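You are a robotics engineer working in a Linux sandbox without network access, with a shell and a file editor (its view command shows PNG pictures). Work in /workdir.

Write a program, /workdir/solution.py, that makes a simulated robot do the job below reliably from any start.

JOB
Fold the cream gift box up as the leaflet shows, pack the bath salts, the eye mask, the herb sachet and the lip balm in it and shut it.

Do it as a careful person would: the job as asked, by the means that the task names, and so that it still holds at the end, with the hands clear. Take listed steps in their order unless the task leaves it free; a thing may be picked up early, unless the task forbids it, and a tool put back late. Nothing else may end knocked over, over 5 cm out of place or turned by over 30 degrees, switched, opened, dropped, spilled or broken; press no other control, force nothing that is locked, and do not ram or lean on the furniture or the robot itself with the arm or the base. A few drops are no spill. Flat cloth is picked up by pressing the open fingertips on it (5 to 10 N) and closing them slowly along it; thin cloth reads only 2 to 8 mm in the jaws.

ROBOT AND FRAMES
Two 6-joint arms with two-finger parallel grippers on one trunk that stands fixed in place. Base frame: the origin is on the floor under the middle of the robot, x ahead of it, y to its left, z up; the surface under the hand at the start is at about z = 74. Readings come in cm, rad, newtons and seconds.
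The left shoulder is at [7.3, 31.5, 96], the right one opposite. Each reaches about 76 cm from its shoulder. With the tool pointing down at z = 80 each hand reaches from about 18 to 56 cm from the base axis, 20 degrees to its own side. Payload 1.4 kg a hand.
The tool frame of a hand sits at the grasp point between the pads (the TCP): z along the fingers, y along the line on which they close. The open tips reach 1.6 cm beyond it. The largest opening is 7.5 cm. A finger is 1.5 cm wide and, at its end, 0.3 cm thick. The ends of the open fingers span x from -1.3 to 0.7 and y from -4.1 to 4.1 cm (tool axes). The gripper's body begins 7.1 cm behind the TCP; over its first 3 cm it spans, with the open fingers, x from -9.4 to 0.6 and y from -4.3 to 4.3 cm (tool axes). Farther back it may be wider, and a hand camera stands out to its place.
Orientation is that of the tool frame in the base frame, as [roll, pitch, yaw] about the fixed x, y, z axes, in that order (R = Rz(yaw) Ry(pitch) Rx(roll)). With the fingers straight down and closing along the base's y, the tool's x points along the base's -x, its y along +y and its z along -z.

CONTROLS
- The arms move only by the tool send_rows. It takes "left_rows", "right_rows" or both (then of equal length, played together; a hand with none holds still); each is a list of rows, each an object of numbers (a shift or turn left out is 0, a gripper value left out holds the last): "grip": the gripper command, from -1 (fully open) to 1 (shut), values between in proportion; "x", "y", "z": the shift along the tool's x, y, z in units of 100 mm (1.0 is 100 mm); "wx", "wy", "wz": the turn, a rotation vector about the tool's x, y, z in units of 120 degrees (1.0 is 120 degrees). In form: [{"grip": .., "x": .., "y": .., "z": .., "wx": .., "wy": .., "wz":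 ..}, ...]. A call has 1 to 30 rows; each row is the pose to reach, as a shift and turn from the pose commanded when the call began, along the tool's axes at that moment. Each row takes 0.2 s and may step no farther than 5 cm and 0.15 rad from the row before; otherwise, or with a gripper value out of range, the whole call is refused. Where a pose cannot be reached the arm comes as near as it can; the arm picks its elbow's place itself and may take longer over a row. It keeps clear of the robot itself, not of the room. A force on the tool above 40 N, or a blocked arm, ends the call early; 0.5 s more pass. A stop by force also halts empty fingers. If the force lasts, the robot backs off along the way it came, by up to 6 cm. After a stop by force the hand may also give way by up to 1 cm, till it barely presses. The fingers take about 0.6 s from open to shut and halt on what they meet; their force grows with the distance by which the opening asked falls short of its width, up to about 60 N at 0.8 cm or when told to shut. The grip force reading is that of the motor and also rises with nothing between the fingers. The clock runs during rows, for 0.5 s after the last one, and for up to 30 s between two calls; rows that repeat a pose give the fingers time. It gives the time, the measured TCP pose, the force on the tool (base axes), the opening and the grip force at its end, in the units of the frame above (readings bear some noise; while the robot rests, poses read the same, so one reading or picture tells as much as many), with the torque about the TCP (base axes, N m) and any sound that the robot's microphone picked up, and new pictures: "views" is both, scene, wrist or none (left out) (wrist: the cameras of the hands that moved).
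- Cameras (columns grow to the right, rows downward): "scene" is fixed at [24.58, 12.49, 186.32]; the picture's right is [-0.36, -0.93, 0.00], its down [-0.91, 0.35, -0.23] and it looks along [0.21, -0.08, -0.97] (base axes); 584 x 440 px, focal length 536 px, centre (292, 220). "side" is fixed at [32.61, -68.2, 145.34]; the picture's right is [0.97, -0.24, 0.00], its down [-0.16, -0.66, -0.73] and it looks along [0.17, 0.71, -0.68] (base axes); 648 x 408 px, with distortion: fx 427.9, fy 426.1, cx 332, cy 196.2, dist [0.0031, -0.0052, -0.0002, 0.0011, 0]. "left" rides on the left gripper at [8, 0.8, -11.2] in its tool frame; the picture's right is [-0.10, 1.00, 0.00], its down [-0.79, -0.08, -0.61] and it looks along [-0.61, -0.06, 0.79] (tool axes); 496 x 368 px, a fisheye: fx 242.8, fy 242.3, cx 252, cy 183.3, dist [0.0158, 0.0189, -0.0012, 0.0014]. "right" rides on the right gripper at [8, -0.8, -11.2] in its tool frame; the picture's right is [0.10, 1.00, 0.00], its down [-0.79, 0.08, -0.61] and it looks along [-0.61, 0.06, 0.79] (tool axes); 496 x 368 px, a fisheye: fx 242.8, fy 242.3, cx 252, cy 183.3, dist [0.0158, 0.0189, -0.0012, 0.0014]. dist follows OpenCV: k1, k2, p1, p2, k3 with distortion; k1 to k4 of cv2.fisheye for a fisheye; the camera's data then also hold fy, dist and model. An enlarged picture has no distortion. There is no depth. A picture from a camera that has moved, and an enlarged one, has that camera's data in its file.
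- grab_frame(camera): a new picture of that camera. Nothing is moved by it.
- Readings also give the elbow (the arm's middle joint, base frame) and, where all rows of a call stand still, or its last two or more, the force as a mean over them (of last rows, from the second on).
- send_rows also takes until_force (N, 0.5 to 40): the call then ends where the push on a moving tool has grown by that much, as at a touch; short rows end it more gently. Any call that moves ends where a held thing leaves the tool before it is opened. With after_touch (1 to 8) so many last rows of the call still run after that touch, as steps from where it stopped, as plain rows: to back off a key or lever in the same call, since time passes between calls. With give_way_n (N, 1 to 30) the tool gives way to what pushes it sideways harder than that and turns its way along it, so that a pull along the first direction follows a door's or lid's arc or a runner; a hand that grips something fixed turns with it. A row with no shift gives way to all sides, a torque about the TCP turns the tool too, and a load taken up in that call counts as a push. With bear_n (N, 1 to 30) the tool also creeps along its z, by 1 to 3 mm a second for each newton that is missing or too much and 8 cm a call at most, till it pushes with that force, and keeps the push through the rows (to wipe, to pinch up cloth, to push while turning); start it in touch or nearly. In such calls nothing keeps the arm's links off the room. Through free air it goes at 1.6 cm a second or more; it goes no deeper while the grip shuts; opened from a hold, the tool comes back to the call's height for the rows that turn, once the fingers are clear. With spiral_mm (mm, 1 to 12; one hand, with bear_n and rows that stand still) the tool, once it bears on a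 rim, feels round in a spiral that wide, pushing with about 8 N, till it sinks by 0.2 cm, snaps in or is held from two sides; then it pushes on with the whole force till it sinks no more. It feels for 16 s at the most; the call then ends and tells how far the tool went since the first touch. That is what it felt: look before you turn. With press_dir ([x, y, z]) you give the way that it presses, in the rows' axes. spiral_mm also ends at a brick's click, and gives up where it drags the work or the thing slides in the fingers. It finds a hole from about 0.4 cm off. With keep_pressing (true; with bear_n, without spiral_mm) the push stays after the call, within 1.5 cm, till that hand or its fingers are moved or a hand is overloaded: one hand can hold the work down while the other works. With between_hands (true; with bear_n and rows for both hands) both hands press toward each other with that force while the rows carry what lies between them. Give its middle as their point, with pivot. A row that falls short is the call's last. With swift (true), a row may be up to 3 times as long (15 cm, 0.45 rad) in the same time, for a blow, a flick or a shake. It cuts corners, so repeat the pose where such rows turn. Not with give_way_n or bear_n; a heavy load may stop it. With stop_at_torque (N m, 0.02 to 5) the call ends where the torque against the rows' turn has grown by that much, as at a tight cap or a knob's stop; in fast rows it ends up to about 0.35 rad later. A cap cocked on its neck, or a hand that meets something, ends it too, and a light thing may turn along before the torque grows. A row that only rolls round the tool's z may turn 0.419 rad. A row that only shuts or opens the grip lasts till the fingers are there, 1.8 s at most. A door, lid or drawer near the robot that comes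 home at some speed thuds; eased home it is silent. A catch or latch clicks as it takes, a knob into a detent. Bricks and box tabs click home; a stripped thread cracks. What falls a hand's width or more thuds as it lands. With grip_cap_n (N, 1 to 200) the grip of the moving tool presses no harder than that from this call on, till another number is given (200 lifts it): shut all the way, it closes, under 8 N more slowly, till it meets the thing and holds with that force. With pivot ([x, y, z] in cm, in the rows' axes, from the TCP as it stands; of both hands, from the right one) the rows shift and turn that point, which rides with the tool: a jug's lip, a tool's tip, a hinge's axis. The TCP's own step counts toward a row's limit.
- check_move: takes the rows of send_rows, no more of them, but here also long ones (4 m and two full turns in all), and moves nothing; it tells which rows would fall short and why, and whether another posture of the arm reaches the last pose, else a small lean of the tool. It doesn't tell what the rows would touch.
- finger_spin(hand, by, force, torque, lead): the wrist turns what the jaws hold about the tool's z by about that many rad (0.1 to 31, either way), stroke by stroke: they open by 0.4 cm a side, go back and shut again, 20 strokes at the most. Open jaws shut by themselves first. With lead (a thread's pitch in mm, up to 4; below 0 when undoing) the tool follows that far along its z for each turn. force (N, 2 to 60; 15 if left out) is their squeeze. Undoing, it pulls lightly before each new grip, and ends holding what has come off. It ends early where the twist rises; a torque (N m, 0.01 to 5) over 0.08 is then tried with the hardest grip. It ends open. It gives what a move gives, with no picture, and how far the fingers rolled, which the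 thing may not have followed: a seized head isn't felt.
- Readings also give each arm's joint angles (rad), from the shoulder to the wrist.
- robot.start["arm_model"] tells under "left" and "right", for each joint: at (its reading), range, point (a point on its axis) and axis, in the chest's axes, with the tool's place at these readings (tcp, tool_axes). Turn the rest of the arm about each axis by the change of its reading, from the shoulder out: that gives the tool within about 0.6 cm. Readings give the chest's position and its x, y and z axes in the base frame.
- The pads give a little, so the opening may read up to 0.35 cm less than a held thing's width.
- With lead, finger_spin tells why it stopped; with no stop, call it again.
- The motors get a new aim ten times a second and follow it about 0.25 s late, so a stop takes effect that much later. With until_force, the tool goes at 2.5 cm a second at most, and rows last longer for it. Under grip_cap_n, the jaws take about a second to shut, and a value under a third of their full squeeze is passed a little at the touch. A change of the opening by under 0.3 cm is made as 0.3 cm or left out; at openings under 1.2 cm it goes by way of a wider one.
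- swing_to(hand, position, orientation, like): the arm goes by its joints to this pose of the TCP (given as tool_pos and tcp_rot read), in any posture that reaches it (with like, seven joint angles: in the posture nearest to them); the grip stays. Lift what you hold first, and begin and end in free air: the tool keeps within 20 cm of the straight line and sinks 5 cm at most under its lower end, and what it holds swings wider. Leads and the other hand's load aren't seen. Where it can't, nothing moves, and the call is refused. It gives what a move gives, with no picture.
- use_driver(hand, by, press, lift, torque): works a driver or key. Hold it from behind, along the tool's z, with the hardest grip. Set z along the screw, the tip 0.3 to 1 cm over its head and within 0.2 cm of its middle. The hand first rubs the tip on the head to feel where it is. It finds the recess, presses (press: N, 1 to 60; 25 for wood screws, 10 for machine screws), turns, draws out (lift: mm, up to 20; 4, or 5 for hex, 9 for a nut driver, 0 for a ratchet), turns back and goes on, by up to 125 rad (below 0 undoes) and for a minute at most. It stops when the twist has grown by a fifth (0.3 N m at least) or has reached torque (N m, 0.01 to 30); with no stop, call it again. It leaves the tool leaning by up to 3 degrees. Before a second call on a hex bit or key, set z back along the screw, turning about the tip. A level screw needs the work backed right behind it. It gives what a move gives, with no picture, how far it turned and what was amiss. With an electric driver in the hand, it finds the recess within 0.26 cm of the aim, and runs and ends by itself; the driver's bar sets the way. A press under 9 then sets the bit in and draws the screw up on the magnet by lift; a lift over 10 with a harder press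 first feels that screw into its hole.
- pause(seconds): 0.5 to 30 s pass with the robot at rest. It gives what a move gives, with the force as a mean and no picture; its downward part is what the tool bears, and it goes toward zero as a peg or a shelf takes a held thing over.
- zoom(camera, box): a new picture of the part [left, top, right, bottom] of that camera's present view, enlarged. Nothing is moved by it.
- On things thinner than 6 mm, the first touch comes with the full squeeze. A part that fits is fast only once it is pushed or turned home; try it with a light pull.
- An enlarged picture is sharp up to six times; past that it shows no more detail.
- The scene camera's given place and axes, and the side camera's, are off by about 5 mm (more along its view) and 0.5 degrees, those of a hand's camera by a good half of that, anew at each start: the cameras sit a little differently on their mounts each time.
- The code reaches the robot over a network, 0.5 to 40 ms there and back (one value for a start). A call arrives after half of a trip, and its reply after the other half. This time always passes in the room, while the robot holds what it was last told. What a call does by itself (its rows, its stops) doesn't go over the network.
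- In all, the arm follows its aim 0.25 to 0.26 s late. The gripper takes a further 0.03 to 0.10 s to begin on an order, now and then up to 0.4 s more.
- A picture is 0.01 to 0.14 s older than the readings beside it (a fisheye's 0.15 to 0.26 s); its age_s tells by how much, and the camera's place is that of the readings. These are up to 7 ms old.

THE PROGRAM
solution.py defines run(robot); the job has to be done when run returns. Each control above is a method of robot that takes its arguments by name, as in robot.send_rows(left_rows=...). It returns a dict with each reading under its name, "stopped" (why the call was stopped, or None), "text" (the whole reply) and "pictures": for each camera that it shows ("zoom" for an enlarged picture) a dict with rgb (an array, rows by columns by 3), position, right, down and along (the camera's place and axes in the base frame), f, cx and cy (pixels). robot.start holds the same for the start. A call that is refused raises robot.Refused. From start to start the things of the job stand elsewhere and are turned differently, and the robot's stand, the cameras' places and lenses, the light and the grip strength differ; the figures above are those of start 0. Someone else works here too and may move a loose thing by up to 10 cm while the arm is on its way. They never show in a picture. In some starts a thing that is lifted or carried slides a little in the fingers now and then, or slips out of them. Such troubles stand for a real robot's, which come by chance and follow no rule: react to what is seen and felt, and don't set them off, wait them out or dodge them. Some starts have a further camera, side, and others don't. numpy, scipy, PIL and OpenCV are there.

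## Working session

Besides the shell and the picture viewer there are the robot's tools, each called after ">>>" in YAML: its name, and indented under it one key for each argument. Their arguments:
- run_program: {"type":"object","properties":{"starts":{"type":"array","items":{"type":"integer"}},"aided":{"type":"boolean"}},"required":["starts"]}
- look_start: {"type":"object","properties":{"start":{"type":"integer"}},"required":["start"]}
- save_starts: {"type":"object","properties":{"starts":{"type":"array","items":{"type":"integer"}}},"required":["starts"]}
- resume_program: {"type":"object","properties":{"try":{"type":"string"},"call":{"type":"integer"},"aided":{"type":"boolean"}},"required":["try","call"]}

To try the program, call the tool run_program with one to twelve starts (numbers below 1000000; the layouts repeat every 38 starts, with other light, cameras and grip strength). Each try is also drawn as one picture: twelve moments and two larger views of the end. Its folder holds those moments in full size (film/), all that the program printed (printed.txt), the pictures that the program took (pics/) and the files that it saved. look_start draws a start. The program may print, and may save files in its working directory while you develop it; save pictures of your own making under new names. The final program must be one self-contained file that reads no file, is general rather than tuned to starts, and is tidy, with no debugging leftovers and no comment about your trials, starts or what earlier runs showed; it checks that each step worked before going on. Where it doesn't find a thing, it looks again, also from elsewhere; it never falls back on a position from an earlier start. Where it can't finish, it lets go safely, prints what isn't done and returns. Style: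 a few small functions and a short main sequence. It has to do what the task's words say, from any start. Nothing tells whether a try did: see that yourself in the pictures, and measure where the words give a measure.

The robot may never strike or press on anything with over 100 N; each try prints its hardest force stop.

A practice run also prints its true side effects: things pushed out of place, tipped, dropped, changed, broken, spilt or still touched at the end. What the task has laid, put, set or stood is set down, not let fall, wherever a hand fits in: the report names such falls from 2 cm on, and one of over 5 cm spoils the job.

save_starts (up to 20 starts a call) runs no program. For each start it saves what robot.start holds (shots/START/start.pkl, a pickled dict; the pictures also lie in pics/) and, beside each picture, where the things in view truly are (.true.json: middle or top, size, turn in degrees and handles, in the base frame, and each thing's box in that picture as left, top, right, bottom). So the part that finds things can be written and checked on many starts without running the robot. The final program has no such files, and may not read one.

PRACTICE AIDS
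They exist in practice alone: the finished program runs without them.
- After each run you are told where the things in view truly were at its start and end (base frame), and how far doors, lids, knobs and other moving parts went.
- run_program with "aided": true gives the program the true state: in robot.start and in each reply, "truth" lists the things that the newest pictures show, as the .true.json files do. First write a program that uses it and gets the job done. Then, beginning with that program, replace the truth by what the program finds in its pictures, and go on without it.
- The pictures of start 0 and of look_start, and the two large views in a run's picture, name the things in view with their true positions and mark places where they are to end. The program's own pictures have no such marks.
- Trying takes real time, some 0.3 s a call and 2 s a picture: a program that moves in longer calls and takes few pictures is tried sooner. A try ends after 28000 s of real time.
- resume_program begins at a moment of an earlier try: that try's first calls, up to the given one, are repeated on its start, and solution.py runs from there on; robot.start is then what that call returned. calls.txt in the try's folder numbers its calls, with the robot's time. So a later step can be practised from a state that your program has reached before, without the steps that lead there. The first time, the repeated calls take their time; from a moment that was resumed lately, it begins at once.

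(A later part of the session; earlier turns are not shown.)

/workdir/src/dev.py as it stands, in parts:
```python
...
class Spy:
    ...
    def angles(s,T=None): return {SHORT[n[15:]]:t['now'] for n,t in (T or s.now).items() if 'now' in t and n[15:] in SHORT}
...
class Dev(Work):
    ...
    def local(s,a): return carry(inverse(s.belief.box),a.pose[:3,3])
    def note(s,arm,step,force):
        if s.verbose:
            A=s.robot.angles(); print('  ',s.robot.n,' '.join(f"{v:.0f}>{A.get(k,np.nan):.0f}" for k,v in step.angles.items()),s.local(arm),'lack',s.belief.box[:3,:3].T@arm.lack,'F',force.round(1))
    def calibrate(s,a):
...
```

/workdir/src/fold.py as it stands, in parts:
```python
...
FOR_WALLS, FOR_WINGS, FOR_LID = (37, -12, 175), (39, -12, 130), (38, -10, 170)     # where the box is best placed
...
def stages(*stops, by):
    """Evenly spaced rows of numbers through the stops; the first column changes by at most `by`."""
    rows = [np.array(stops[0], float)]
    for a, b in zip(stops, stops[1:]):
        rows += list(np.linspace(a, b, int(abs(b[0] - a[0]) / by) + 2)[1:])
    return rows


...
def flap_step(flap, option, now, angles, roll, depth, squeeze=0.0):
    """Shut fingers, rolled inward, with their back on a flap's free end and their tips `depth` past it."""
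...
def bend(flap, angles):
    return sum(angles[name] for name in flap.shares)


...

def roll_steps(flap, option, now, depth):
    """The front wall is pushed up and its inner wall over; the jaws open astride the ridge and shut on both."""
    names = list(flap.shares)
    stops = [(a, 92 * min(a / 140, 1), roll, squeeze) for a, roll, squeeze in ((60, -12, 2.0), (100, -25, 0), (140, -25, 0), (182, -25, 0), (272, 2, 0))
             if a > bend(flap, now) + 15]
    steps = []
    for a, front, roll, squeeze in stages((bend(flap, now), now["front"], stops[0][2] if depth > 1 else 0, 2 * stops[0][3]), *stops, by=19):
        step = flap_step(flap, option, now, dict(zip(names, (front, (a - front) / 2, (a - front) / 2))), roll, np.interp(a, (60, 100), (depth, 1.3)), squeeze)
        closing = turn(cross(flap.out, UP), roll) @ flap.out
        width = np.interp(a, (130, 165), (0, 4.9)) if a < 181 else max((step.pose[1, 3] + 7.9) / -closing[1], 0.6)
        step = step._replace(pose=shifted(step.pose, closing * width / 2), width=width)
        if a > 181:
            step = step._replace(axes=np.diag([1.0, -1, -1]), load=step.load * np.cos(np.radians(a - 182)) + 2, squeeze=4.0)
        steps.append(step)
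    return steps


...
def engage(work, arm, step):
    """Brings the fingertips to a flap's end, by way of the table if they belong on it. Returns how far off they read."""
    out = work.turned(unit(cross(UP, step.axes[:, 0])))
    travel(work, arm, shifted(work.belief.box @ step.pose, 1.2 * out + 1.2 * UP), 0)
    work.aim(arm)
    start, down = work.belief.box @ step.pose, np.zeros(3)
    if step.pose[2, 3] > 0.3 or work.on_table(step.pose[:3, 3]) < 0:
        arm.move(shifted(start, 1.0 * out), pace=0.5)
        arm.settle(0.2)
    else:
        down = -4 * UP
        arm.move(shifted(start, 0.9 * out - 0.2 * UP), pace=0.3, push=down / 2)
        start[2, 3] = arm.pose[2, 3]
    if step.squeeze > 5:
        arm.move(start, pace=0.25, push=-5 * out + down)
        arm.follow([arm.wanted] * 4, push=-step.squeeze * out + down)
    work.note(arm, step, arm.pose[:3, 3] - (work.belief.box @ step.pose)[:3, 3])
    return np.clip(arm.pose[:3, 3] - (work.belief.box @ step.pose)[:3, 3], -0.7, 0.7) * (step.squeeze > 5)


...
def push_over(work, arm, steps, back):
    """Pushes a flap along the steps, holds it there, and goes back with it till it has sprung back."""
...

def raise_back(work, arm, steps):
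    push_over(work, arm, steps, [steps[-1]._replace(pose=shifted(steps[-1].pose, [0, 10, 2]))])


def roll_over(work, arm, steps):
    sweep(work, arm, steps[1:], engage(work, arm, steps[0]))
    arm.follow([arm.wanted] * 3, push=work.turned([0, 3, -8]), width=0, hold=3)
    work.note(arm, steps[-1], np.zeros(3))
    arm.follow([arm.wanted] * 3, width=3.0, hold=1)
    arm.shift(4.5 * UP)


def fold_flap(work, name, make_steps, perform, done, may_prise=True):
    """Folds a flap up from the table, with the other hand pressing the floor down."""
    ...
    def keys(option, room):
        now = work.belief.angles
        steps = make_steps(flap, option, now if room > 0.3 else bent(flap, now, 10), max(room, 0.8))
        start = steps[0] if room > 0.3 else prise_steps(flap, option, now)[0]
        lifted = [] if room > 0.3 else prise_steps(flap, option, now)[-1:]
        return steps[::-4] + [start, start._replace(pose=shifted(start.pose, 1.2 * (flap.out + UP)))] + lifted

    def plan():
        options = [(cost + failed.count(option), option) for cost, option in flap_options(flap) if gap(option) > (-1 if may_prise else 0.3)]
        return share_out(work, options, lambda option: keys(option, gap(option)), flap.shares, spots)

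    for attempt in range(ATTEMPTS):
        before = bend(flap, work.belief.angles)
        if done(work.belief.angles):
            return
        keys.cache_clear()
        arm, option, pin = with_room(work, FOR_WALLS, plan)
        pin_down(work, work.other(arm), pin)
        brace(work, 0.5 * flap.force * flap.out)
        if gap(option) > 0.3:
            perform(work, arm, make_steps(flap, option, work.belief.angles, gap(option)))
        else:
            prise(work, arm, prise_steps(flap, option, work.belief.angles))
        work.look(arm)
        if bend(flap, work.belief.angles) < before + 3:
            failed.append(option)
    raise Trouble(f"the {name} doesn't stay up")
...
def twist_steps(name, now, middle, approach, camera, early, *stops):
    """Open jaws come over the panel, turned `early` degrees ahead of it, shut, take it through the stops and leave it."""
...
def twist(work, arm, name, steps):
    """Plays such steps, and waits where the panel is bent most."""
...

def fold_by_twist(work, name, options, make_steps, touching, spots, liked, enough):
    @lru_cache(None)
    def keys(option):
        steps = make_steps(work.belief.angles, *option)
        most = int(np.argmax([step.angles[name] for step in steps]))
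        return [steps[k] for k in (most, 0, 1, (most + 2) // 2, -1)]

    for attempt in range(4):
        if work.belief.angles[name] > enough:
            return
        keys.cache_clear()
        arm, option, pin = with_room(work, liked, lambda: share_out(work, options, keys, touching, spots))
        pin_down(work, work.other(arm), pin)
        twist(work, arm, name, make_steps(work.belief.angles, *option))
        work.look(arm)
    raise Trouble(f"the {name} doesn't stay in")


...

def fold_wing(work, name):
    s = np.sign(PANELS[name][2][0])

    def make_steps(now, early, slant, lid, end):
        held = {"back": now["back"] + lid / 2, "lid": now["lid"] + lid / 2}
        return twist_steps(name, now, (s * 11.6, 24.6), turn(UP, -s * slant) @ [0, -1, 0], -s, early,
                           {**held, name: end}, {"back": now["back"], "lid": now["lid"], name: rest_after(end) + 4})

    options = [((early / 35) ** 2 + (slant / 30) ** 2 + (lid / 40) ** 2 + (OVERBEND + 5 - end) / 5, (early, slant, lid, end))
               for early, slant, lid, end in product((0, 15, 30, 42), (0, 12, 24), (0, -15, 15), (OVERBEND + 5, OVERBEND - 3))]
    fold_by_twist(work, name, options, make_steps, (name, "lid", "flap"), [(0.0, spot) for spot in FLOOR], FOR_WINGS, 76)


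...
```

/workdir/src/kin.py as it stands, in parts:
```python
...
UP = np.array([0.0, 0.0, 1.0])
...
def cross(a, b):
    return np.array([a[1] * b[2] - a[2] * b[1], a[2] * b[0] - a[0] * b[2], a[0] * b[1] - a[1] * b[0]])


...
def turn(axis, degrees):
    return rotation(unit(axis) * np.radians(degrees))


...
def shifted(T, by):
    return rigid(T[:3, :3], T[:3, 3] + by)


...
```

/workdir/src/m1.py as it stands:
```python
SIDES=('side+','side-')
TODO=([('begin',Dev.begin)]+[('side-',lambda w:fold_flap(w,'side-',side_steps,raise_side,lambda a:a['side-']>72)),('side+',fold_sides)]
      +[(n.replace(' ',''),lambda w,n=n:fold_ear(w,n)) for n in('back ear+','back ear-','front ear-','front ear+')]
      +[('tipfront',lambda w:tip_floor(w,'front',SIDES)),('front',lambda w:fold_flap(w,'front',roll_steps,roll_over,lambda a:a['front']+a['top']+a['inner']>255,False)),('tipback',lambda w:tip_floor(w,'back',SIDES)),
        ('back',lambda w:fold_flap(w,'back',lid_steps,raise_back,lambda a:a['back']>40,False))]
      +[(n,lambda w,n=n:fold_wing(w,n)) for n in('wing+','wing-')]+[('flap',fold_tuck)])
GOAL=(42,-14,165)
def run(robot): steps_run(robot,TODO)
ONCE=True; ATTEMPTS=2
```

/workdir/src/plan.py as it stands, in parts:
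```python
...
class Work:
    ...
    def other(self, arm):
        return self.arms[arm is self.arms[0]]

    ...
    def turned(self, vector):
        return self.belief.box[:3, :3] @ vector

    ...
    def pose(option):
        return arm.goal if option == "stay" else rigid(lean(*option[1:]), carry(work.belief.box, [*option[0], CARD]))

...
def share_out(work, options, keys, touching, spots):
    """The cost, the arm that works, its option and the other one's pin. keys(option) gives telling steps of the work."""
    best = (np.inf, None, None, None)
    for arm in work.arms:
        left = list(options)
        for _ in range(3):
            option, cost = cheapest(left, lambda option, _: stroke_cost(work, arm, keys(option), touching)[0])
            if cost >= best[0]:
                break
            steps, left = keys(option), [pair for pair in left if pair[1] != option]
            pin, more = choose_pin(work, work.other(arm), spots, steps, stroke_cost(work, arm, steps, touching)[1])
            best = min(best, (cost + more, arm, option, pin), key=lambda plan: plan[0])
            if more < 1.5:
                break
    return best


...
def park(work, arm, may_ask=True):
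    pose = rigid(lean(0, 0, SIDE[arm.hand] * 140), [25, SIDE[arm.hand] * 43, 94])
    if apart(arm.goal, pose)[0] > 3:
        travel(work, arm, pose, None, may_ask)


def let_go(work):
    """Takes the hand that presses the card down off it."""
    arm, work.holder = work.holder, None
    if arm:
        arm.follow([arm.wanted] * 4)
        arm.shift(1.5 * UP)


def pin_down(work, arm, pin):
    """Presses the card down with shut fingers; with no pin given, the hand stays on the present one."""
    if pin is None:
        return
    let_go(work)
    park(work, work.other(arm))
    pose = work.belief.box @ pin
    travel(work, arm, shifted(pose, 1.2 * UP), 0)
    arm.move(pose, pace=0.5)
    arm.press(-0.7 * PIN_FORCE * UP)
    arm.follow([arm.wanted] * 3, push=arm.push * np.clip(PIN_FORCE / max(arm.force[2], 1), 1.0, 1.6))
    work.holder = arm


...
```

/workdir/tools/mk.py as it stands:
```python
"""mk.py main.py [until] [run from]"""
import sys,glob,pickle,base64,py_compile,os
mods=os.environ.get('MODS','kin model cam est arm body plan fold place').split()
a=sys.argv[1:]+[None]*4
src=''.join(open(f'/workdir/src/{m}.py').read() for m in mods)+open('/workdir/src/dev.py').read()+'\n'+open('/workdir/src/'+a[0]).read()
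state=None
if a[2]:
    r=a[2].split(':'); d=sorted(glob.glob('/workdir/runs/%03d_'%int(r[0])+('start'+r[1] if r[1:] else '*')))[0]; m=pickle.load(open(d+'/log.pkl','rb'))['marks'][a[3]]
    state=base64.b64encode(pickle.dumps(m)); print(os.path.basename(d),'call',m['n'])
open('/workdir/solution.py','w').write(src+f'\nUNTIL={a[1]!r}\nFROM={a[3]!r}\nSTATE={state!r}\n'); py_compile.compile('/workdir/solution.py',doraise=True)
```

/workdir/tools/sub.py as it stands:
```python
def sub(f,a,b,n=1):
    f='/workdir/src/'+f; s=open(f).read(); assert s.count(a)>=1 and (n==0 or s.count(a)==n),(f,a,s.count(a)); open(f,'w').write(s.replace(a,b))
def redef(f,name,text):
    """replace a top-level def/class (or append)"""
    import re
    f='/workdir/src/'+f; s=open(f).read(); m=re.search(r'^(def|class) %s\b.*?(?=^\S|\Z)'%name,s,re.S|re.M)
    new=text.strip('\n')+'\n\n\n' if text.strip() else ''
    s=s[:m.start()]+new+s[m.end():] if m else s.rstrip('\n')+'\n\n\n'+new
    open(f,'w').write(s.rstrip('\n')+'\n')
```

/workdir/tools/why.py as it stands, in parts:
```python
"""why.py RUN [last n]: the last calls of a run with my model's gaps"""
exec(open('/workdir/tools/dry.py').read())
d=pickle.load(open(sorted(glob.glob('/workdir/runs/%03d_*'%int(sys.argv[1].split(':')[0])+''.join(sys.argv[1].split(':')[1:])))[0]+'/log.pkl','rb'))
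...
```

```bash
cd /workdir && cat runs/052_start37/notes.txt
```

```text
  plan 2.4 at [ 36.5  -12.6  203.01] right ('side+', 3, 30, -1, 42) pin [-0.   -9.91] [-0.31 -0.56  0.77] [-0.9 -0.1 -0.5] 2.3s
  aim 0.77 [-0.1   0.03  0.16]
   247 0>-0 [8.82 2.18 1.76] lack [ 0.05  0.95 -0.05] F [0. 0. 0.]
   248 42>42 [ 8.65 -1.3   8.38] lack [0.22 0.55 0.32] F [0. 0. 0.]
   249 42>42 [ 8.65 -1.3   8.38] lack [0.22 0.55 0.32] F [0. 0. 0.]
== tipfront call 257 t=468 real 45 box [36.3, -13.4, 74.2] -159.0 0 s+=82 fE+=65 f=19 bE+=83 top=1 s-=80 fE-=76 wing+=1 bE-=81
  plan 1.8 at [ 36.3  -13.4  201.01] left (0, 1, 0) pin [0. 5.] [-0.08  0.51  0.86] [ 0.6  0.7 -0.4] 4.4s
  aim 0.78 [0.03 0.23 0.21]
   267 19>19 1>1 1>0 [ -0.   -18.77   2.13] lack [-0.   -0.02 -0.07] F [-0.4  0.9  0.1]
   268 26>24 4>1 4>0 [ -0.08 -17.48   3.63] lack [0.08 0.41 0.05] F [-0.  -3.3  0.5]
   269 33>32 7>3 7>3 [ -0.13 -16.52   5.29] lack [ 0.13  0.46 -0.17] F [-0.2 -1.9  1.4]
   270 39>37 10>6 10>5 [ -0.09 -15.77   6.21] lack [0.09 0.97 0.13] F [-0.3 -1.1  1.7]
   271 39>38 10>6 10>5 [ -0.1  -15.68   6.32] lack [0.1  0.88 0.02] F [-0.3 -1.3  2.3]
   272 48>50 13>10 13>8 [ -0.17 -13.28   8.2 ] lack [ 0.17  0.17 -0.81] F [-0.2 -0.5  2.6]
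   273 57>68 15>8 15>7 [ -0.07 -10.56   9.32] lack [ 0.07 -0.77 -1.21] F [-0.2  0.1  2.3]
   274 66>74 17>8 17>7 [ 0.1  -9.72  9.22] lack [-0.1  -0.05 -0.74] F [-0.1  0.7  2.1]
   275 74>84 19>6 19>5 [ 0.11 -8.46  8.08] lack [-0.11  0.27  0.47] F [ 0.6 -1.   4.4]
   276 83>92 22>8 22>5 [ 0.1  -7.31  8.03] lack [-0.1   0.66  0.29] F [0.2 0.3 3.2]
   277 92>98 24>17 24>11 [ 0.1  -6.66  7.34] lack [-0.1   0.82  0.17] F [0.4 0.9 4.1]
   278 92>100 31>34 31>12 [-0.1  -6.4   6.36] lack [0.1  0.21 0.04] F [0.8 2.2 5.8]
   279 92>102 38>45 38>12 [-0.05 -6.07  5.61] lack [ 0.05 -0.45 -0.32] F [0.7 2.6 5.3]
   280 92>105 45>50 45>12 [ 0.1  -5.23  5.33] lack [-0.1  -0.79 -0.74] F [-0.5 -5.8  6.6]
   281 92>106 54>51 54>12 [ 0.12 -5.24  5.42] lack [-0.12 -0.82 -1.69] F [-1.  -7.1  8.8]
   282 92>106 54>51 54>12 [ 0.1  -5.23  5.4 ] lack [-0.1  -0.83 -1.67] F [-1.4 -7.9 10.4]
   283 92>110 63>79 63>10 [ 0.13 -5.08  3.99] lack [-0.13 -1.19 -1.02] F [-1.7 -8.5 11.5]
   284 92>111 63>79 63>9 [ 0.13 -5.01  4.02] lack [-0.13 -1.26 -1.05] F [-2.  -8.8 12.5]
   285 92>117 72>88 72>8 [ 0.04 -4.99  3.66] lack [-0.04 -1.62 -1.29] F [-2.1 -9.  12.6]
   286 92>117 90>116 90>-8 [-0.01 -5.33  4.34] lack [ 0.01 -1.28 -1.97] F [0. 0. 0.]
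  plan 1.0 at [ 36.2  -13.4  201.01] left (0, -1, 0) pin stay 4.8s
  aim 0.62 [0.24 0.   0.02]
   295 84>68 35>72 35>2 [ 0.16 -7.92  6.47] lack [-0.16  0.03 -0.09] F [-0.5  0.9  0.1]
   296 88>92 40>70 40>2 [ 0.19 -6.8   5.19] lack [-0.19 -0.07  0.1 ] F [-0.   0.   2.9]
   297 92>97 45>70 45>2 [ 0.17 -5.78  5.02] lack [-0.17 -0.24 -0.43] F [-0.  -3.9  5. ]
   298 92>97 54>70 54>3 [ 0.2  -5.85  5.16] lack [-0.2  -0.21 -1.43] F [-0.  -4.9  6.6]
   299 92>97 54>70 54>3 [ 0.23 -5.84  5.17] lack [-0.23 -0.22 -1.44] F [-0.  -6.3  8.8]
   300 92>97 63>71 63>4 [ 0.26 -5.64  5.35] lack [-0.26 -0.63 -2.38] F [-0.  -7.4 10.3]
   301 92>97 63>71 63>4 [ 0.26 -5.64  5.38] lack [-0.26 -0.62 -2.41] F [-0.1 -8.  11.7]
   302 92>97 72>72 72>3 [ 0.26 -5.87  5.56] lack [-0.26 -0.74 -3.19] F [-0.1 -8.5 12. ]
   303 92>97 72>72 72>3 [ 0.25 -5.85  5.58] lack [-0.25 -0.76 -3.21] F [-0.1 -8.7 12.9]
   304 92>99 81>72 81>-0 [ 0.24 -5.82  5.63] lack [-0.24 -1.23 -3.67] F [-0.1 -8.9 12.4]
   305 92>99 81>72 81>-0 [ 0.24 -5.82  5.62] lack [-0.24 -1.23 -3.67] F [-0.1 -8.8 12.9]
   306 92>99 90>73 90>0 [ 0.23 -5.34  5.72] lack [-0.23 -2.22 -3.97] F [-0.1 -8.8 11.8]
   307 92>99 90>74 90>0 [ 0.23 -4.87  5.77] lack [-0.23 -2.69 -4.01] F [0. 0. 0.]
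TROUBLE the front doesn't stay up
== trouble call 311 t=545 real 149 box [36.1, -13.5, 74.1] -159.0 0 s+=77 fE+=107 f=84 bE+=83 top=74 inner=1 s-=77 fE-=108 wing+=1 bE-=81
```

View /workdir/runs/052_start37/film.png

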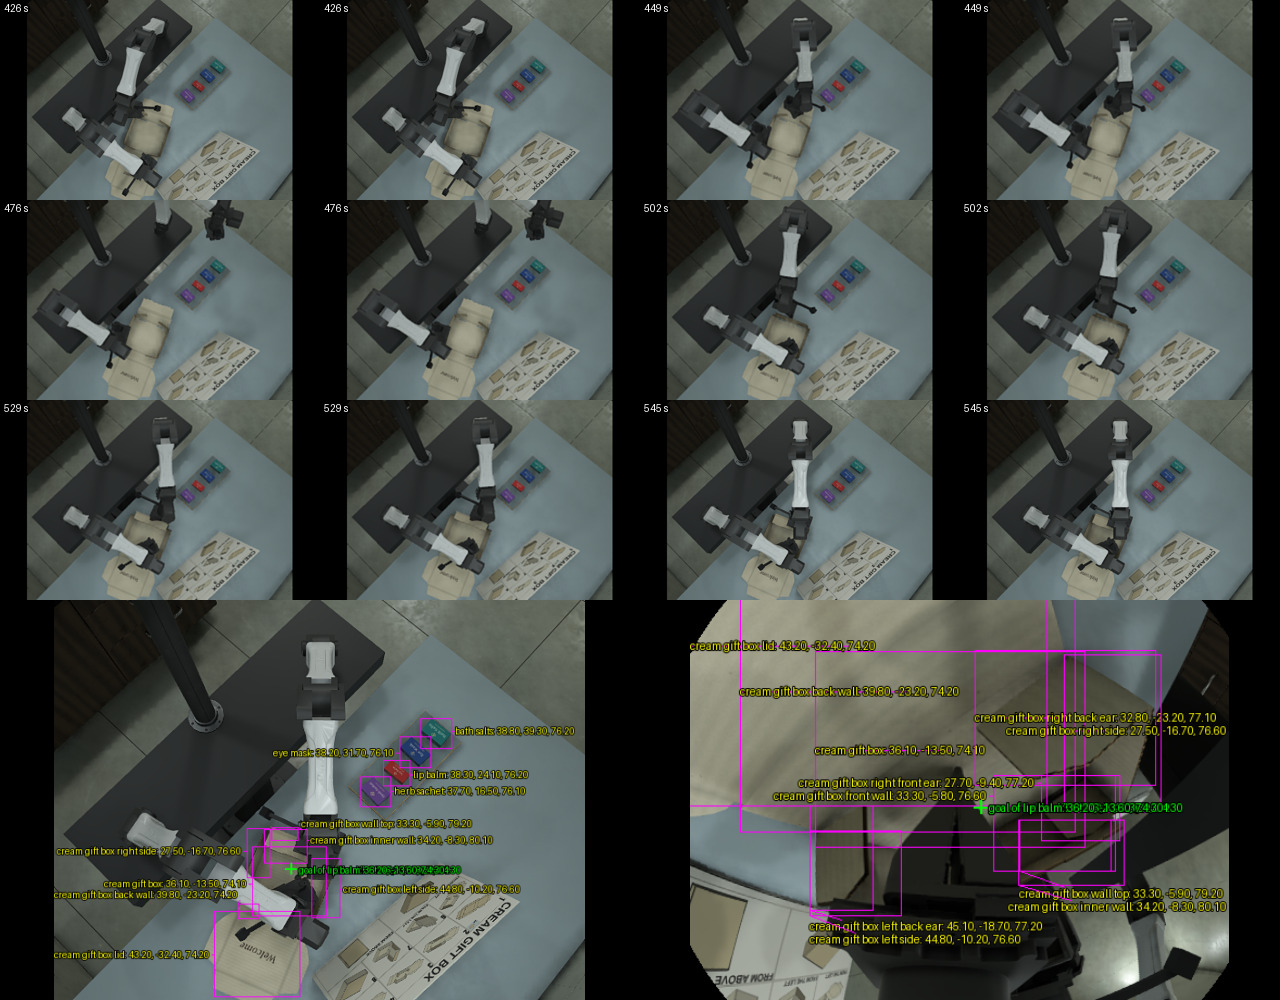

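```bash
cd /workdir && cat > /tmp/e.py <<'EOF'
import sys; sys.path.insert(0,'/workdir/tools')
from sub import *
redef('fold.py','roll_steps','''
def roll_steps(flap, option, now, depth):
    """One of the open fingers pushes the front wall up and its inner wall over; the other comes to back the front wall."""
    stops = [stop for stop in ((60, 48, 6, -12, 2.0), (100, 82, 10, -15, 0), (135, 90, 25, -15, 0), (190, 88, 55, -15, 0), (270, 90, 90, 0, 0))
             if stop[0] > bend(flap, now) + 15]
    steps = []
    for a, front, top, roll, squeeze in stages((bend(flap, now), now["front"], now["top"], stops[0][3], 2 * stops[0][4]), *stops, by=16):
        step = flap_step(flap, option, now, dict(front=front, top=top, inner=a - front - top), roll, np.interp(a, (60, 100), (depth, 1.3)), squeeze)
        closing = turn(cross(flap.out, UP), roll) @ flap.out
        width = np.clip((np.interp(a, (165, 210), (-11.0, -8.2)) - step.pose[1, 3]) / closing[1], 0.6, 6.8) if a > 165 else 6.8
        step = step._replace(pose=shifted(step.pose, closing * width / 2), width=width)
        if a > 185:
            step = step._replace(axes=np.diag([1.0, -1, -1]), load=step.load * np.cos(np.radians(a - 180)) + 1, squeeze=1.0)
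        steps.append(step)
    return steps
''')
sub('fold.py',"1.2 * out + 1.2 * UP), 0)","1.2 * out + 1.2 * UP), step.width)")
sub('fold.py',"push=work.turned([0, 3, -8]), width=0","push=work.turned([0, 2, -6]), width=0")
EOF
python3 /tmp/e.py; python3 tools/mk.py m1.py front 52 tipfront
```

```text
052_start37 call 257
```

>>> resume_program:
  try: "052_start37"
  call: 257
  aided: true

```text
start 37: the program ran to its end; ended at 544 s after 61 calls; force stops 0; side effects: gift box is still touched; gift box front is still touched; gift box inner is still touched; picture: runs/053_start37/film.png
truly, at the start (base frame, cm): cream gift box middle [34.3, -6.1, 74.1], turned 176.0 degrees; bath salts middle [38.8, 39.3, 76.2], turned -179.0 degrees; cream gift box inside top [34.3, -6.3, 74.3], turned 176.0 degrees; eye mask middle [38.2, 31.7, 76.1], turned 176.0 degrees; herb sachet middle [37.7, 16.5, 76.1], turned 175.0 degrees; lip balm middle [38.3, 24.1, 76.2], turned -178.0 degrees; gift board middle [38.4, 27.9, 74.6], turned 178.0 degrees; cream gift box right side middle [23.3, -5.3, 74.1], turned to 0.0 degrees (shut 90.0, open 0.0); cream gift box right front ear middle [24.0, 5.1, 74.1], turned to -0.0 degrees (shut 90.0, open 0.0); cream gift box front wall middle [35.1, 4.2, 74.1], turned to -0.0 degrees (shut 90.0, open 0.0); cream gift box right back ear middle [22.5, -15.6, 74.1], turned to 0.0 degrees (shut 90.0, open 0.0); cream gift box wall top middle [35.3, 7.0, 74.1], turned to -0.0 degrees (shut 90.0, open 0.0); cream gift box back wall middle [33.6, -16.5, 74.1], turned to -0.0 degrees (shut 90.0, open 0.0); cream gift box inner wall middle [35.5, 9.7, 74.1], turned to 0.0 degrees (shut 90.0, open 0.0); cream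 gift box left side middle [45.4, -6.9, 74.1], turned to 0.0 degrees (shut 90.0, open 0.0); cream gift box left front ear middle [46.2, 3.6, 74.1], turned to -0.0 degrees (shut 90.0, open 0.0)
truly, at the end (base frame, cm): cream gift box middle [36.2, -13.7, 74.2], turned -160.0 degrees; bath salts middle [38.8, 39.3, 76.2], turned -179.0 degrees; cream gift box inside top [36.3, -13.9, 74.3], turned -160.0 degrees; eye mask middle [38.2, 31.7, 76.1], turned 176.0 degrees; herb sachet middle [37.7, 16.5, 76.1], turned 175.0 degrees; lip balm middle [38.3, 24.1, 76.2], turned -178.0 degrees; cream gift box wall top middle [33.1, -5.1, 79.2], turned to 28.5 degrees (shut 90.0, open 0.0); cream gift box front wall middle [33.3, -5.7, 76.5], turned to 74.8 degrees (shut 90.0, open 0.0); cream gift box inner wall middle [33.3, -5.7, 81.9], turned to -1.1 degrees (shut 90.0, open 0.0); cream gift box right front ear middle [27.6, -8.6, 77.2], turned to 85.3 degrees (shut 90.0, open 0.0); cream gift box left front ear middle [39.6, -4.1, 77.2], turned to 84.9 degrees (shut 90.0, open 0.0); cream gift box right back ear middle [32.8, -23.4, 77.1], turned to 83.3 degrees (shut 90.0, open 0.0); cream gift box right side middle [27.6, -16.9, 76.6], turned to 77.2 degrees (shut 90.0, open 0.0); cream gift box back wall middle [39.8, -23.4, 74.2], turned to 0.0 degrees (shut 90.0, open 0.0); cream gift box left back ear middle [45.2, -18.9, 77.2], turned to 81.2 degrees (shut 90.0, open 0.0); cream gift box left side middle [44.9, -10.5, 76.5], turned to 75.6 degrees (shut 90.0, open 0.0)
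truly, parts that move: cream gift box right side turns from 90 (shut) to 0 (open) degrees: 0 at the start, 0 to 83.3 on the way, 77.2 at the end; cream gift box right front ear turns from 90 (shut) to 0 (open) degrees: -0 at the start, -0 to 136.5 on the way, 85.3 at the end; cream gift box front wall turns from 90 (shut) to 0 (open) degrees: -0 at the start, -0 to 98.2 on the way, 74.8 at the end; cream gift box right back ear turns from 90 (shut) to 0 (open) degrees: 0 at the start, 0 to 83.4 on the way, 83.3 at the end; cream gift box wall top turns from 90 (shut) to 0 (open) degrees: -0 at the start, -0 to 65.6 on the way, 28.5 at the end; cream gift box back wall turns from 90 (shut) to 0 (open) degrees: -0 at the start, -1.8 to -0 on the way, 0 at the end; cream gift box inner wall turns from 90 (shut) to 0 (open) degrees: 0 at the start, -1.1 to 13.8 on the way, -1.1 at the end; cream gift box left side turns from 90 (shut) to 0 (open) degrees: 0 at the start, 0 to 79.6 on the way, 75.6 at the end
TROUBLE a move was stopped: stopped in row 2 (left hand): the held thing left the tool; the commanded pose is now the measured one
== trouble call 318 t=544 real 89 box [36.2, -13.7, 74.2] -160.0 0 s+=77 fE+=85 f=75 bE+=83 top=28 inner=-1 s-=76 fE-=85 wing+=1 bE-=81
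```

```bash
cd /workdir && cat runs/053_start37/notes.txt
```

```text
  plan 2.5 at [ 36.3  -13.4  201.01] left (0, 1, 12) pin [0.  2.5] [0.24 0.29 0.93] [ 0.8 -0.6 -0. ] 0.7s
  aim 0.63 [-0.    0.25  0.25]
   268 19>19 1>1 0>0 [  0.01 -22.03   1.49] lack [-0.01 -0.08 -0.13] F [-0.3  0.9  0.1]
   269 29>24 3>1 2>1 [ -0.13 -20.94   3.28] lack [ 0.13  0.67 -0.08] F [ 0.  -3.3  0.3]
   270 38>32 4>4 4>3 [ -0.19 -19.98   4.92] lack [ 0.19  0.9  -0.08] F [-0.2 -1.7  1.1]
   271 48>38 6>6 6>5 [ -0.15 -19.06   6.12] lack [0.15 1.48 0.07] F [-0.3 -0.1  1.6]
   272 48>39 6>7 6>6 [ -0.17 -18.93   6.26] lack [ 0.17  1.35 -0.07] F [-0.4 -0.3  2.4]
   273 59>56 7>10 7>9 [ -0.24 -15.87   8.08] lack [ 0.24  0.2  -0.84] F [-0.4  0.7  2.6]
   274 71>71 9>9 7>8 [ -0.18 -13.55   8.32] lack [ 0.18 -0.01 -0.48] F [-0.3  1.1  1.9]
   275 82>85 10>8 8>7 [ -0.14 -11.39   8.52] lack [ 0.14 -0.23 -0.5 ] F [-0.2  1.4  1.4]
   276 85>92 15>8 12>7 [ -0.02 -10.49   8.21] lack [ 0.02 -0.17 -0.33] F [ 0.  -0.1  2.7]
   277 87>94 20>11 16>9 [-0.02 -9.84  7.74] lack [ 0.02  0.11 -0.15] F [ 0.1 -0.4  3.3]
   278 90>96 25>16 20>12 [-0.05 -9.17  7.5 ] lack [ 0.05  0.29 -0.33] F [ 0.2 -0.2  3.9]
   279 90>97 32>36 27>13 [-0.08 -8.08  6.67] lack [ 0.08 -0.26 -0.14] F [0.4 0.4 5.5]
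   280 89>98 40>45 34>13 [-0.05 -7.62  6.16] lack [ 0.05 -0.34 -0.37] F [0.3 0.6 4.8]
   281 88>98 48>49 40>13 [-0.07 -7.06  5.99] lack [ 0.07 -0.32 -0.93] F [0.3 0.8 5. ]
   282 88>98 48>50 40>13 [-0.08 -7.06  5.98] lack [ 0.08 -0.32 -0.92] F [0.5 1.3 6.8]
   283 88>98 55>52 47>14 [-0.03 -6.51  5.98] lack [ 0.03 -0.45 -1.66] F [-0.7 -3.1  9.2]
   284 88>98 55>53 47>14 [-0.03 -6.5   5.93] lack [ 0.03 -0.45 -1.6 ] F [-0.9 -4.  10.5]
   285 88>98 61>54 54>14 [ 0.01 -6.    6.05] lack [-0.01 -0.6  -2.3 ] F [-1.  -4.7 11.7]
   286 88>98 61>55 54>14 [ 0.   -6.    6.02] lack [-0.   -0.6  -2.27] F [-1.1 -5.1 12.5]
   287 89>98 67>56 61>14 [-0.03 -5.63  6.12] lack [ 0.03 -0.9  -2.95] F [-1.2 -5.4 12.9]
   288 89>98 67>57 61>14 [-0.02 -5.61  6.09] lack [ 0.02 -0.92 -2.92] F [-1.3 -5.6 13.4]
   289 89>98 72>58 68>14 [-0.01 -5.44  6.2 ] lack [ 0.01 -1.32 -3.56] F [-1.3 -5.8 13.4]
   290 89>98 72>58 68>14 [-0.   -5.44  6.17] lack [ 0.   -1.32 -3.54] F [-1.4 -5.8 13.7]
   291 89>98 78>61 76>11 [-0.05 -5.11  6.23] lack [ 0.05 -1.94 -4.02] F [-1.4 -5.8 13.3]
   292 89>98 78>61 76>12 [-0.06 -5.1   6.21] lack [ 0.06 -1.94 -3.99] F [-1.4 -5.7 13.5]
   293 90>98 84>62 83>10 [-0.   -4.76  6.24] lack [ 0.   -2.61 -4.32] F [-1.4 -5.7 12.7]
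   294 90>98 84>62 83>11 [-0.14 -4.78  6.22] lack [ 0.14 -2.59 -4.3 ] F [-1.4 -5.6 12.8]
   295 90>97 90>64 90>10 [-0.16 -4.47  6.25] lack [ 0.16 -3.27 -4.48] F [-1.4 -5.5 11.8]
   296 90>97 90>64 90>10 [-0.19 -4.47  6.24] lack [ 0.19 -3.27 -4.47] F [-1.4 -5.3 11.9]
   297 90>97 90>65 90>10 [-0.24 -4.07  6.27] lack [ 0.24 -3.67 -4.5 ] F [0. 0. 0.]
  plan -0.0 at [ 36.2  -13.4  201.01] left (0, -1, -12) pin stay 0.1s
  aim 0.51 [ 0.39 -0.09 -0.12]
   309 87>56 59>36 7>1 [ 0.39 -9.42  5.8 ] lack [-0.39  0.25  0.3 ] F [-0.8  1.  -0.3]
   310 88>56 58>36 20>1 [ 0.17 -8.3   4.82] lack [-0.17  0.52  0.67] F [-0.   0.   1.8]
   311 88>56 56>36 34>1 [ 0.11 -7.73  4.06] lack [-0.11  0.4   0.84] F [0.1 1.  3.2]
   312 88>59 55>36 47>1 [ 0.28 -7.56  3.01] lack [-0.28  0.61  1.31] F [-0.2 -2.7  5.4]
   313 88>64 61>36 54>1 [ 0.38 -7.7   2.4 ] lack [-0.38  1.1   1.35] F [-0.1 -2.2  5.2]
   314 89>68 67>35 61>1 [ 0.41 -7.77  2.44] lack [-0.41  1.24  0.73] F [-0.1 -1.9  4.8]
   315 89>71 72>35 68>0 [ 0.45 -7.97  2.38] lack [-0.45  1.22  0.26] F [-0.1 -1.7  4.3]
   316 89>74 78>34 76>0 [ 0.47 -8.09  2.39] lack [-0.47  1.05 -0.17] F [-0.1 -1.5  3.5]
   317 90>77 84>32 83>-1 [ 0.42 -8.23  2.49] lack [-0.42  0.86 -0.57] F [-0.1 -1.6  2.9]
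TROUBLE a move was stopped: stopped in row 2 (left hand): the held thing left the tool; the commanded pose is now the measured one
== trouble call 318 t=544 real 89 box [36.2, -13.7, 74.2] -160.0 0 s+=77 fE+=85 f=75 bE+=83 top=28 inner=-1 s-=76 fE-=85 wing+=1 bE-=81
```

```bash
cd /workdir && cat > /tmp/e.py <<'EOF'
import sys; sys.path.insert(0,'/workdir/tools')
from sub import *
redef('fold.py','roll_steps','''
def front_steps(flap, option, now, depth):
    rows = stages((now["front"], 1, -12, depth, 4.0), (max(48, now["front"] + 5), 6, -12, depth, 2.0), (84, 8, -15, 1.3, 0.0), by=10)
    return [flap_step(flap, option, now, dict(front=front, top=top, inner=top), *more) for front, top, *more in rows]


def roll_steps(flap, option, now, depth):
    """One of the open fingers presses the inner wall down on the ears; the other comes to back the front wall."""
    stops = [stop for stop in ((150, 70, 70, -15, -11.8), (180, 78, 85, -15, -10.2), (200, 88, 90, -12, -8.3), (270, 90, 90, 0, -8.1))
             if stop[0] > bend(flap, now) + 10]
    steps = []
    for a, front, top, roll, behind in stages((bend(flap, now), now["front"], now["top"], -15, -17), *stops, by=12):
        step = flap_step(flap, option, now, dict(front=front, top=top, inner=a - front - top), roll, 1.3)
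        closing = turn(cross(flap.out, UP), roll) @ flap.out
        width = np.clip((behind - step.pose[1, 3]) / closing[1], 0.6, 6.8)
        load = np.interp(a, (110, 150, 180, 210, 270), (0, 2, 5, 5, 2))
        steps.append(step._replace(pose=shifted(step.pose, closing * width / 2), width=width, axes=np.diag([1.0, -1, -1]), load=load, squeeze=0.01))
    return steps
''')
sub('fold.py','def raise_back(','''def raise_front(work, arm, steps):
    push_over(work, arm, steps, [steps[-1]._replace(pose=shifted(steps[-1].pose, [0, -5, 0]))])


def raise_back(''')
sub('fold.py','''        pin_down(work, work.other(arm), pin)
        twist(''','''        pin_down(work, work.other(arm), pin) if spots else stand_back(work, work.other(arm))
        twist(''')
sub('fold.py','def fold_wing(','''def crease_front(work):
    """Turns the inner wall over while the front wall leans out; a mere push would bend the front wall too far."""
    def make_steps(now, camera, spot, slant, front, end):
        return twist_steps("inner", now, (spot, -16.7), turn(UP, slant) @ [0, 1, 0], camera, 10,
                           {"front": front, "top": end / 2, "inner": end / 2}, {"front": 45, "top": end / 3, "inner": end / 3})

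    options = [((slant / 30) ** 2 + abs(spot) / 20 + (125 - end) / 15 + (45 - front) / 30, (camera, spot, slant, front, end))
               for camera, spot, slant, front, end in product((1, -1), (0, -2, 2), (0, -15, 15, -30, 30), (45, 32, 20), (125, 110, 95))]
    fold_by_twist(work, "inner", options, make_steps, ("inner", "top"), None, FOR_WALLS, lambda now: now["top"] + now["inner"] > 40)


def fold_wing(''')
sub('fold.py',"if work.belief.angles[name] > enough:","if done(work.belief.angles):")
sub('fold.py',"spots, liked, enough)","spots, liked, done)")
for v in('62','76','58','10'): sub('fold.py',f", {v})\n",f", lambda now: now[{'name' if v!='58' else chr(34)+'flap'+chr(34)}] > {v})\n")
sub('plan.py','''            steps, left = keys(option)''','''            if not spots:
                best = (cost, arm, option, None)
                break
            steps, left = keys(option)''')
sub('plan.py','def pin_down(','''def stand_back(work, arm):
    let_go(work)
    park(work, arm)


def pin_down(''')
sub('m1.py',"('front',lambda","('up',lambda w:fold_flap(w,'front',front_steps,raise_front,lambda a:a['front']>38,False)),('crease',crease_front),('front',lambda")
EOF
python3 /tmp/e.py; python3 tools/mk.py m1.py front 52 tipfront
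```

```text
052_start37 call 257
```

>>> resume_program:
  try: "052_start37"
  call: 257
  aided: true

```text
start 37: the program ran to its end; ended at 573 s after 61 calls; force stops 0; side effects: gift box is still touched; gift box front is still touched; gift box roll is still touched; gift box inner is still touched; picture: runs/054_start37/film.png
truly, at the start (base frame, cm): cream gift box middle [34.3, -6.1, 74.1], turned 176.0 degrees; bath salts middle [38.8, 39.3, 76.2], turned -179.0 degrees; cream gift box inside top [34.3, -6.3, 74.3], turned 176.0 degrees; eye mask middle [38.2, 31.7, 76.1], turned 176.0 degrees; herb sachet middle [37.7, 16.5, 76.1], turned 175.0 degrees; lip balm middle [38.3, 24.1, 76.2], turned -178.0 degrees; gift board middle [38.4, 27.9, 74.6], turned 178.0 degrees; cream gift box right side middle [23.3, -5.3, 74.1], turned to 0.0 degrees (shut 90.0, open 0.0); cream gift box right front ear middle [24.0, 5.1, 74.1], turned to -0.0 degrees (shut 90.0, open 0.0); cream gift box front wall middle [35.1, 4.2, 74.1], turned to -0.0 degrees (shut 90.0, open 0.0); cream gift box right back ear middle [22.5, -15.6, 74.1], turned to 0.0 degrees (shut 90.0, open 0.0); cream gift box wall top middle [35.3, 7.0, 74.1], turned to -0.0 degrees (shut 90.0, open 0.0); cream gift box back wall middle [33.6, -16.5, 74.1], turned to -0.0 degrees (shut 90.0, open 0.0); cream gift box inner wall middle [35.5, 9.7, 74.1], turned to 0.0 degrees (shut 90.0, open 0.0); cream gift box left side middle [45.4, -6.9, 74.1], turned to 0.0 degrees (shut 90.0, open 0.0); cream gift box left front ear middle [46.2, 3.6, 74.1], turned to -0.0 degrees (shut 90.0, open 0.0)
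truly, at the end (base frame, cm): cream gift box middle [36.1, -14.1, 74.2], turned -161.0 degrees; bath salts middle [38.8, 39.3, 76.2], turned -179.0 degrees; cream gift box inside top [36.2, -14.2, 74.3], turned -161.0 degrees; eye mask middle [38.2, 31.7, 76.1], turned 176.0 degrees; herb sachet middle [37.7, 16.5, 76.1], turned 175.0 degrees; lip balm middle [38.3, 24.1, 76.2], turned -178.0 degrees; cream gift box front wall middle [33.3, -5.8, 76.5], turned to 71.3 degrees (shut 90.0, open 0.0); cream gift box wall top middle [33.0, -5.0, 79.1], turned to -0.2 degrees (shut 90.0, open 0.0); cream gift box inner wall middle [33.2, -5.7, 81.7], turned to 38.0 degrees (shut 90.0, open 0.0); cream gift box right front ear middle [27.1, -8.7, 77.5], turned to 81.9 degrees (shut 90.0, open 0.0); cream gift box left front ear middle [39.8, -4.4, 77.3], turned to 83.1 degrees (shut 90.0, open 0.0); cream gift box back wall middle [39.5, -23.9, 74.2], turned to 0.0 degrees (shut 90.0, open 0.0); cream gift box right back ear middle [32.2, -23.8, 77.4], turned to 83.2 degrees (shut 90.0, open 0.0); cream gift box right side middle [27.1, -17.2, 76.5], turned to 69.5 degrees (shut 90.0, open 0.0); cream gift box left back ear middle [45.1, -19.4, 77.3], turned to 81.2 degrees (shut 90.0, open 0.0); cream gift box left side middle [45.0, -11.0, 76.5], turned to 73.3 degrees (shut 90.0, open 0.0)
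truly, parts that move: cream gift box right side turns from 90 (shut) to 0 (open) degrees: 0 at the start, 0 to 82.2 on the way, 69.5 at the end; cream gift box right front ear turns from 90 (shut) to 0 (open) degrees: -0 at the start, -0 to 87.4 on the way, 81.9 at the end; cream gift box front wall turns from 90 (shut) to 0 (open) degrees: -0 at the start, -0 to 84.2 on the way, 71.3 at the end; cream gift box right back ear turns from 90 (shut) to 0 (open) degrees: 0 at the start, 0 to 83.3 on the way, 83.2 at the end; cream gift box wall top turns from 90 (shut) to 0 (open) degrees: -0 at the start, -0.2 to 11.4 on the way, -0.2 at the end; cream gift box back wall turns from 90 (shut) to 0 (open) degrees: -0 at the start, -0.1 to -0 on the way, 0 at the end; cream gift box inner wall turns from 90 (shut) to 0 (open) degrees: 0 at the start, 0 to 86.7 on the way, 38 at the end; cream gift box left side turns from 90 (shut) to 0 (open) degrees: 0 at the start, 0 to 79.5 on the way, 73.3 at the end
== up call 279 t=509 real 46 box [36.3, -13.4, 74.1] -159.0 0 s+=71 fE+=69 f=45 bE+=83 top=1 inner=1 s-=75 fE-=77 wing+=1 bE-=81
== crease call 294 t=538 real 79 box [36.2, -14.1, 74.2] -161.0 0 s+=70 fE+=69 f=46 bE+=83 top=2 inner=49 s-=74 fE-=77 wing+=1 bE-=81
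TROUBLE a move was stopped: stopped in row 1 (left hand): the held thing left the tool; the commanded pose is now the measured one
== trouble call 318 t=573 real 116 box [36.1, -14.1, 74.2] -161.0 0 s+=70 fE+=82 f=71 bE+=83 inner=38 s-=73 fE-=83 wing+=1 bE-=81
```

```bash
cd /workdir && cat runs/054_start37/notes.txt
```

```text
  plan 0.3 at [ 36.3  -13.4  201.01] left (0, -1, 0) pin [-0.  -2.5] [0.19 0.09 0.98] [ 0.5 -0.9  0. ] 2.1s
  aim 0.79 [-0.06  0.12  0.26]
   267 19>19 1>1 1>0 [  0.06 -18.81   1.99] lack [-0.07  0.03  0.12] F [-0.4  0.9 -0.1]
   268 29>24 3>1 3>1 [ -0.07 -17.6    3.74] lack [0.07 0.67 0.2 ] F [ 0.  -3.3  0.4]
   269 38>34 4>4 4>3 [ -0.09 -16.49   5.56] lack [ 0.09  0.74 -0.01] F [-0.  -1.5  1.2]
   270 48>42 6>7 6>6 [ -0.09 -15.21   6.93] lack [ 0.09  0.96 -0.03] F [-0.  -0.5  1.5]
   271 57>50 6>9 6>8 [ -0.09 -13.67   8.06] lack [ 0.09  0.85 -0.28] F [-0.1 -0.3  1.9]
   272 66>64 7>10 7>9 [ -0.07 -11.32   9.03] lack [ 0.07  0.07 -0.61] F [-0.1 -0.4  2.4]
   273 75>74 8>8 8>7 [ 0.21 -9.82  8.92] lack [-0.21  0.21 -0.12] F [-0.1  0.1  2. ]
   274 84>84 8>7 8>6 [ 0.26 -8.38  9.06] lack [-0.26  0.21 -0.14] F [-0.1  0.3  2.2]
== up call 279 t=509 real 46 box [36.3, -13.4, 74.1] -159.0 0 s+=71 fE+=69 f=45 bE+=83 top=1 inner=1 s-=75 fE-=77 wing+=1 bE-=81
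  plan 1.5 at [ 36.3  -13.4  201.01] right (-1, -2, 15, 32, 125) pin stay 0.8s
  aim 0.82 [ 0.04 -0.34  0.02]
   287 45>46 1>5 11>6 [ -1.67 -12.66   5.71] lack [ 0.2  -0.08 -0.13] F [0. 0. 0.]
   288 32>61 62>11 62>86 [ -1.96 -10.64   5.67] lack [ 0.49  0.2  -1.57] F [0. 0. 0.]
   289 32>61 62>11 62>87 [ -1.96 -10.64   5.67] lack [ 0.49  0.2  -1.57] F [0. 0. 0.]
== crease call 294 t=538 real 79 box [36.2, -14.1, 74.2] -161.0 0 s+=70 fE+=69 f=46 bE+=83 top=2 inner=49 s-=74 fE-=77 wing+=1 bE-=81
  plan 1.2 at [ 36.2  -14.1  199.01] left (0, -1, -12) pin [0.  2.5] [0.23 0.3  0.93] [ 0.8 -0.6 -0. ] 5.5s
  aim 0.65 [ 0.23 -0.04  0.07]
   303 46>45 2>1 49>48 [  0.04 -13.51   6.63] lack [-0.04  0.1   0.06] F [ 0.3 -0.9 -0.1]
   304 51>45 15>1 41>48 [  0.04 -13.09   7.07] lack [-0.04 -0.24 -0.08] F [-0. -0.  0.]
   305 55>45 29>1 33>48 [  0.12 -12.44   6.81] lack [-0.12  0.2   0.27] F [-0.  -0.2  0.7]
   306 60>45 43>1 25>48 [  0.17 -11.55   6.47] lack [-0.17  0.38  0.5 ] F [-0.  -0.1  1.1]
   307 65>45 56>1 18>48 [  0.18 -10.73   6.  ] lack [-0.18  0.6   0.66] F [-0.  -0.1  1.6]
   308 70>45 70>1 10>48 [ 0.18 -9.9   5.33] lack [-0.18  0.76  0.88] F [-0.  -0.1  2.1]
   309 73>45 75>1 12>48 [ 0.2  -9.56  4.58] lack [-0.2   0.95  1.11] F [-0.  -0.1  3.1]
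   310 75>45 80>1 15>48 [ 0.24 -9.21  3.66] lack [-0.24  1.09  1.48] F [-0.  -0.   4.1]
   311 78>45 85>1 17>48 [ 0.39 -9.28  2.69] lack [-0.39  1.59  1.88] F [-0.  -0.   5.1]
   312 83>45 88>1 20>48 [ 0.59 -9.25  2.02] lack [-0.59  2.24  2.1 ] F [-0. -0.  5.]
   313 88>48 90>1 22>49 [ 0.64 -9.41  1.66] lack [-0.64  3.03  1.98] F [-0. -0.  5.]
   314 88>48 90>1 33>51 [ 0.65 -9.51  1.61] lack [-0.65  3.03  1.52] F [-0.  -0.   4.9]
   315 89>48 90>1 45>54 [  0.69 -10.05   1.49] lack [-0.69  3.41  1.18] F [-0.  -0.   4.3]
   316 89>52 90>1 56>52 [  0.69 -10.08   1.7 ] lack [-0.69  3.23  0.59] F [-0.  -0.   3.8]
   317 89>62 90>0 67>44 [ 0.68 -9.68  2.25] lack [-0.68  2.57 -0.24] F [-0.  -0.   3.2]
TROUBLE a move was stopped: stopped in row 1 (left hand): the held thing left the tool; the commanded pose is now the measured one
== trouble call 318 t=573 real 116 box [36.1, -14.1, 74.2] -161.0 0 s+=70 fE+=82 f=71 bE+=83 inner=38 s-=73 fE-=83 wing+=1 bE-=81
```

```bash
cd /workdir && cat > /tmp/e.py <<'EOF'
import sys; sys.path.insert(0,'/workdir/tools')
from sub import *
sub('fold.py',"axes=np.diag([1.0, -1, -1]), load=load","axes=-np.eye(3), load=load")
sub('fold.py',"((150, 70, 70, -15, -11.8), (180, 78, 85, -15, -10.2), (200, 88, 90, -12, -8.3), (270, 90, 90, 0, -8.1))","((150, 72, 8, -15, -11.6), (180, 80, 12, -15, -10.0), (205, 88, 22, -12, -8.3), (270, 90, 80, 0, -8.1))")
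sub('dev.py',"""for k,v in step.angles.items()),s.local(arm)""","""for k,v in step.angles.items()),*([f"| s {A.get('side+',np.nan):.0f} {A.get('side-',np.nan):.0f} e {A.get('front ear+',np.nan):.0f} {A.get('front ear-',np.nan):.0f} w {arm.width}"] if 'inner' in step.angles else []),s.local(arm)""")
EOF
python3 /tmp/e.py; python3 tools/mk.py m1.py front 54 crease
```

```text
054_start37 call 294
```

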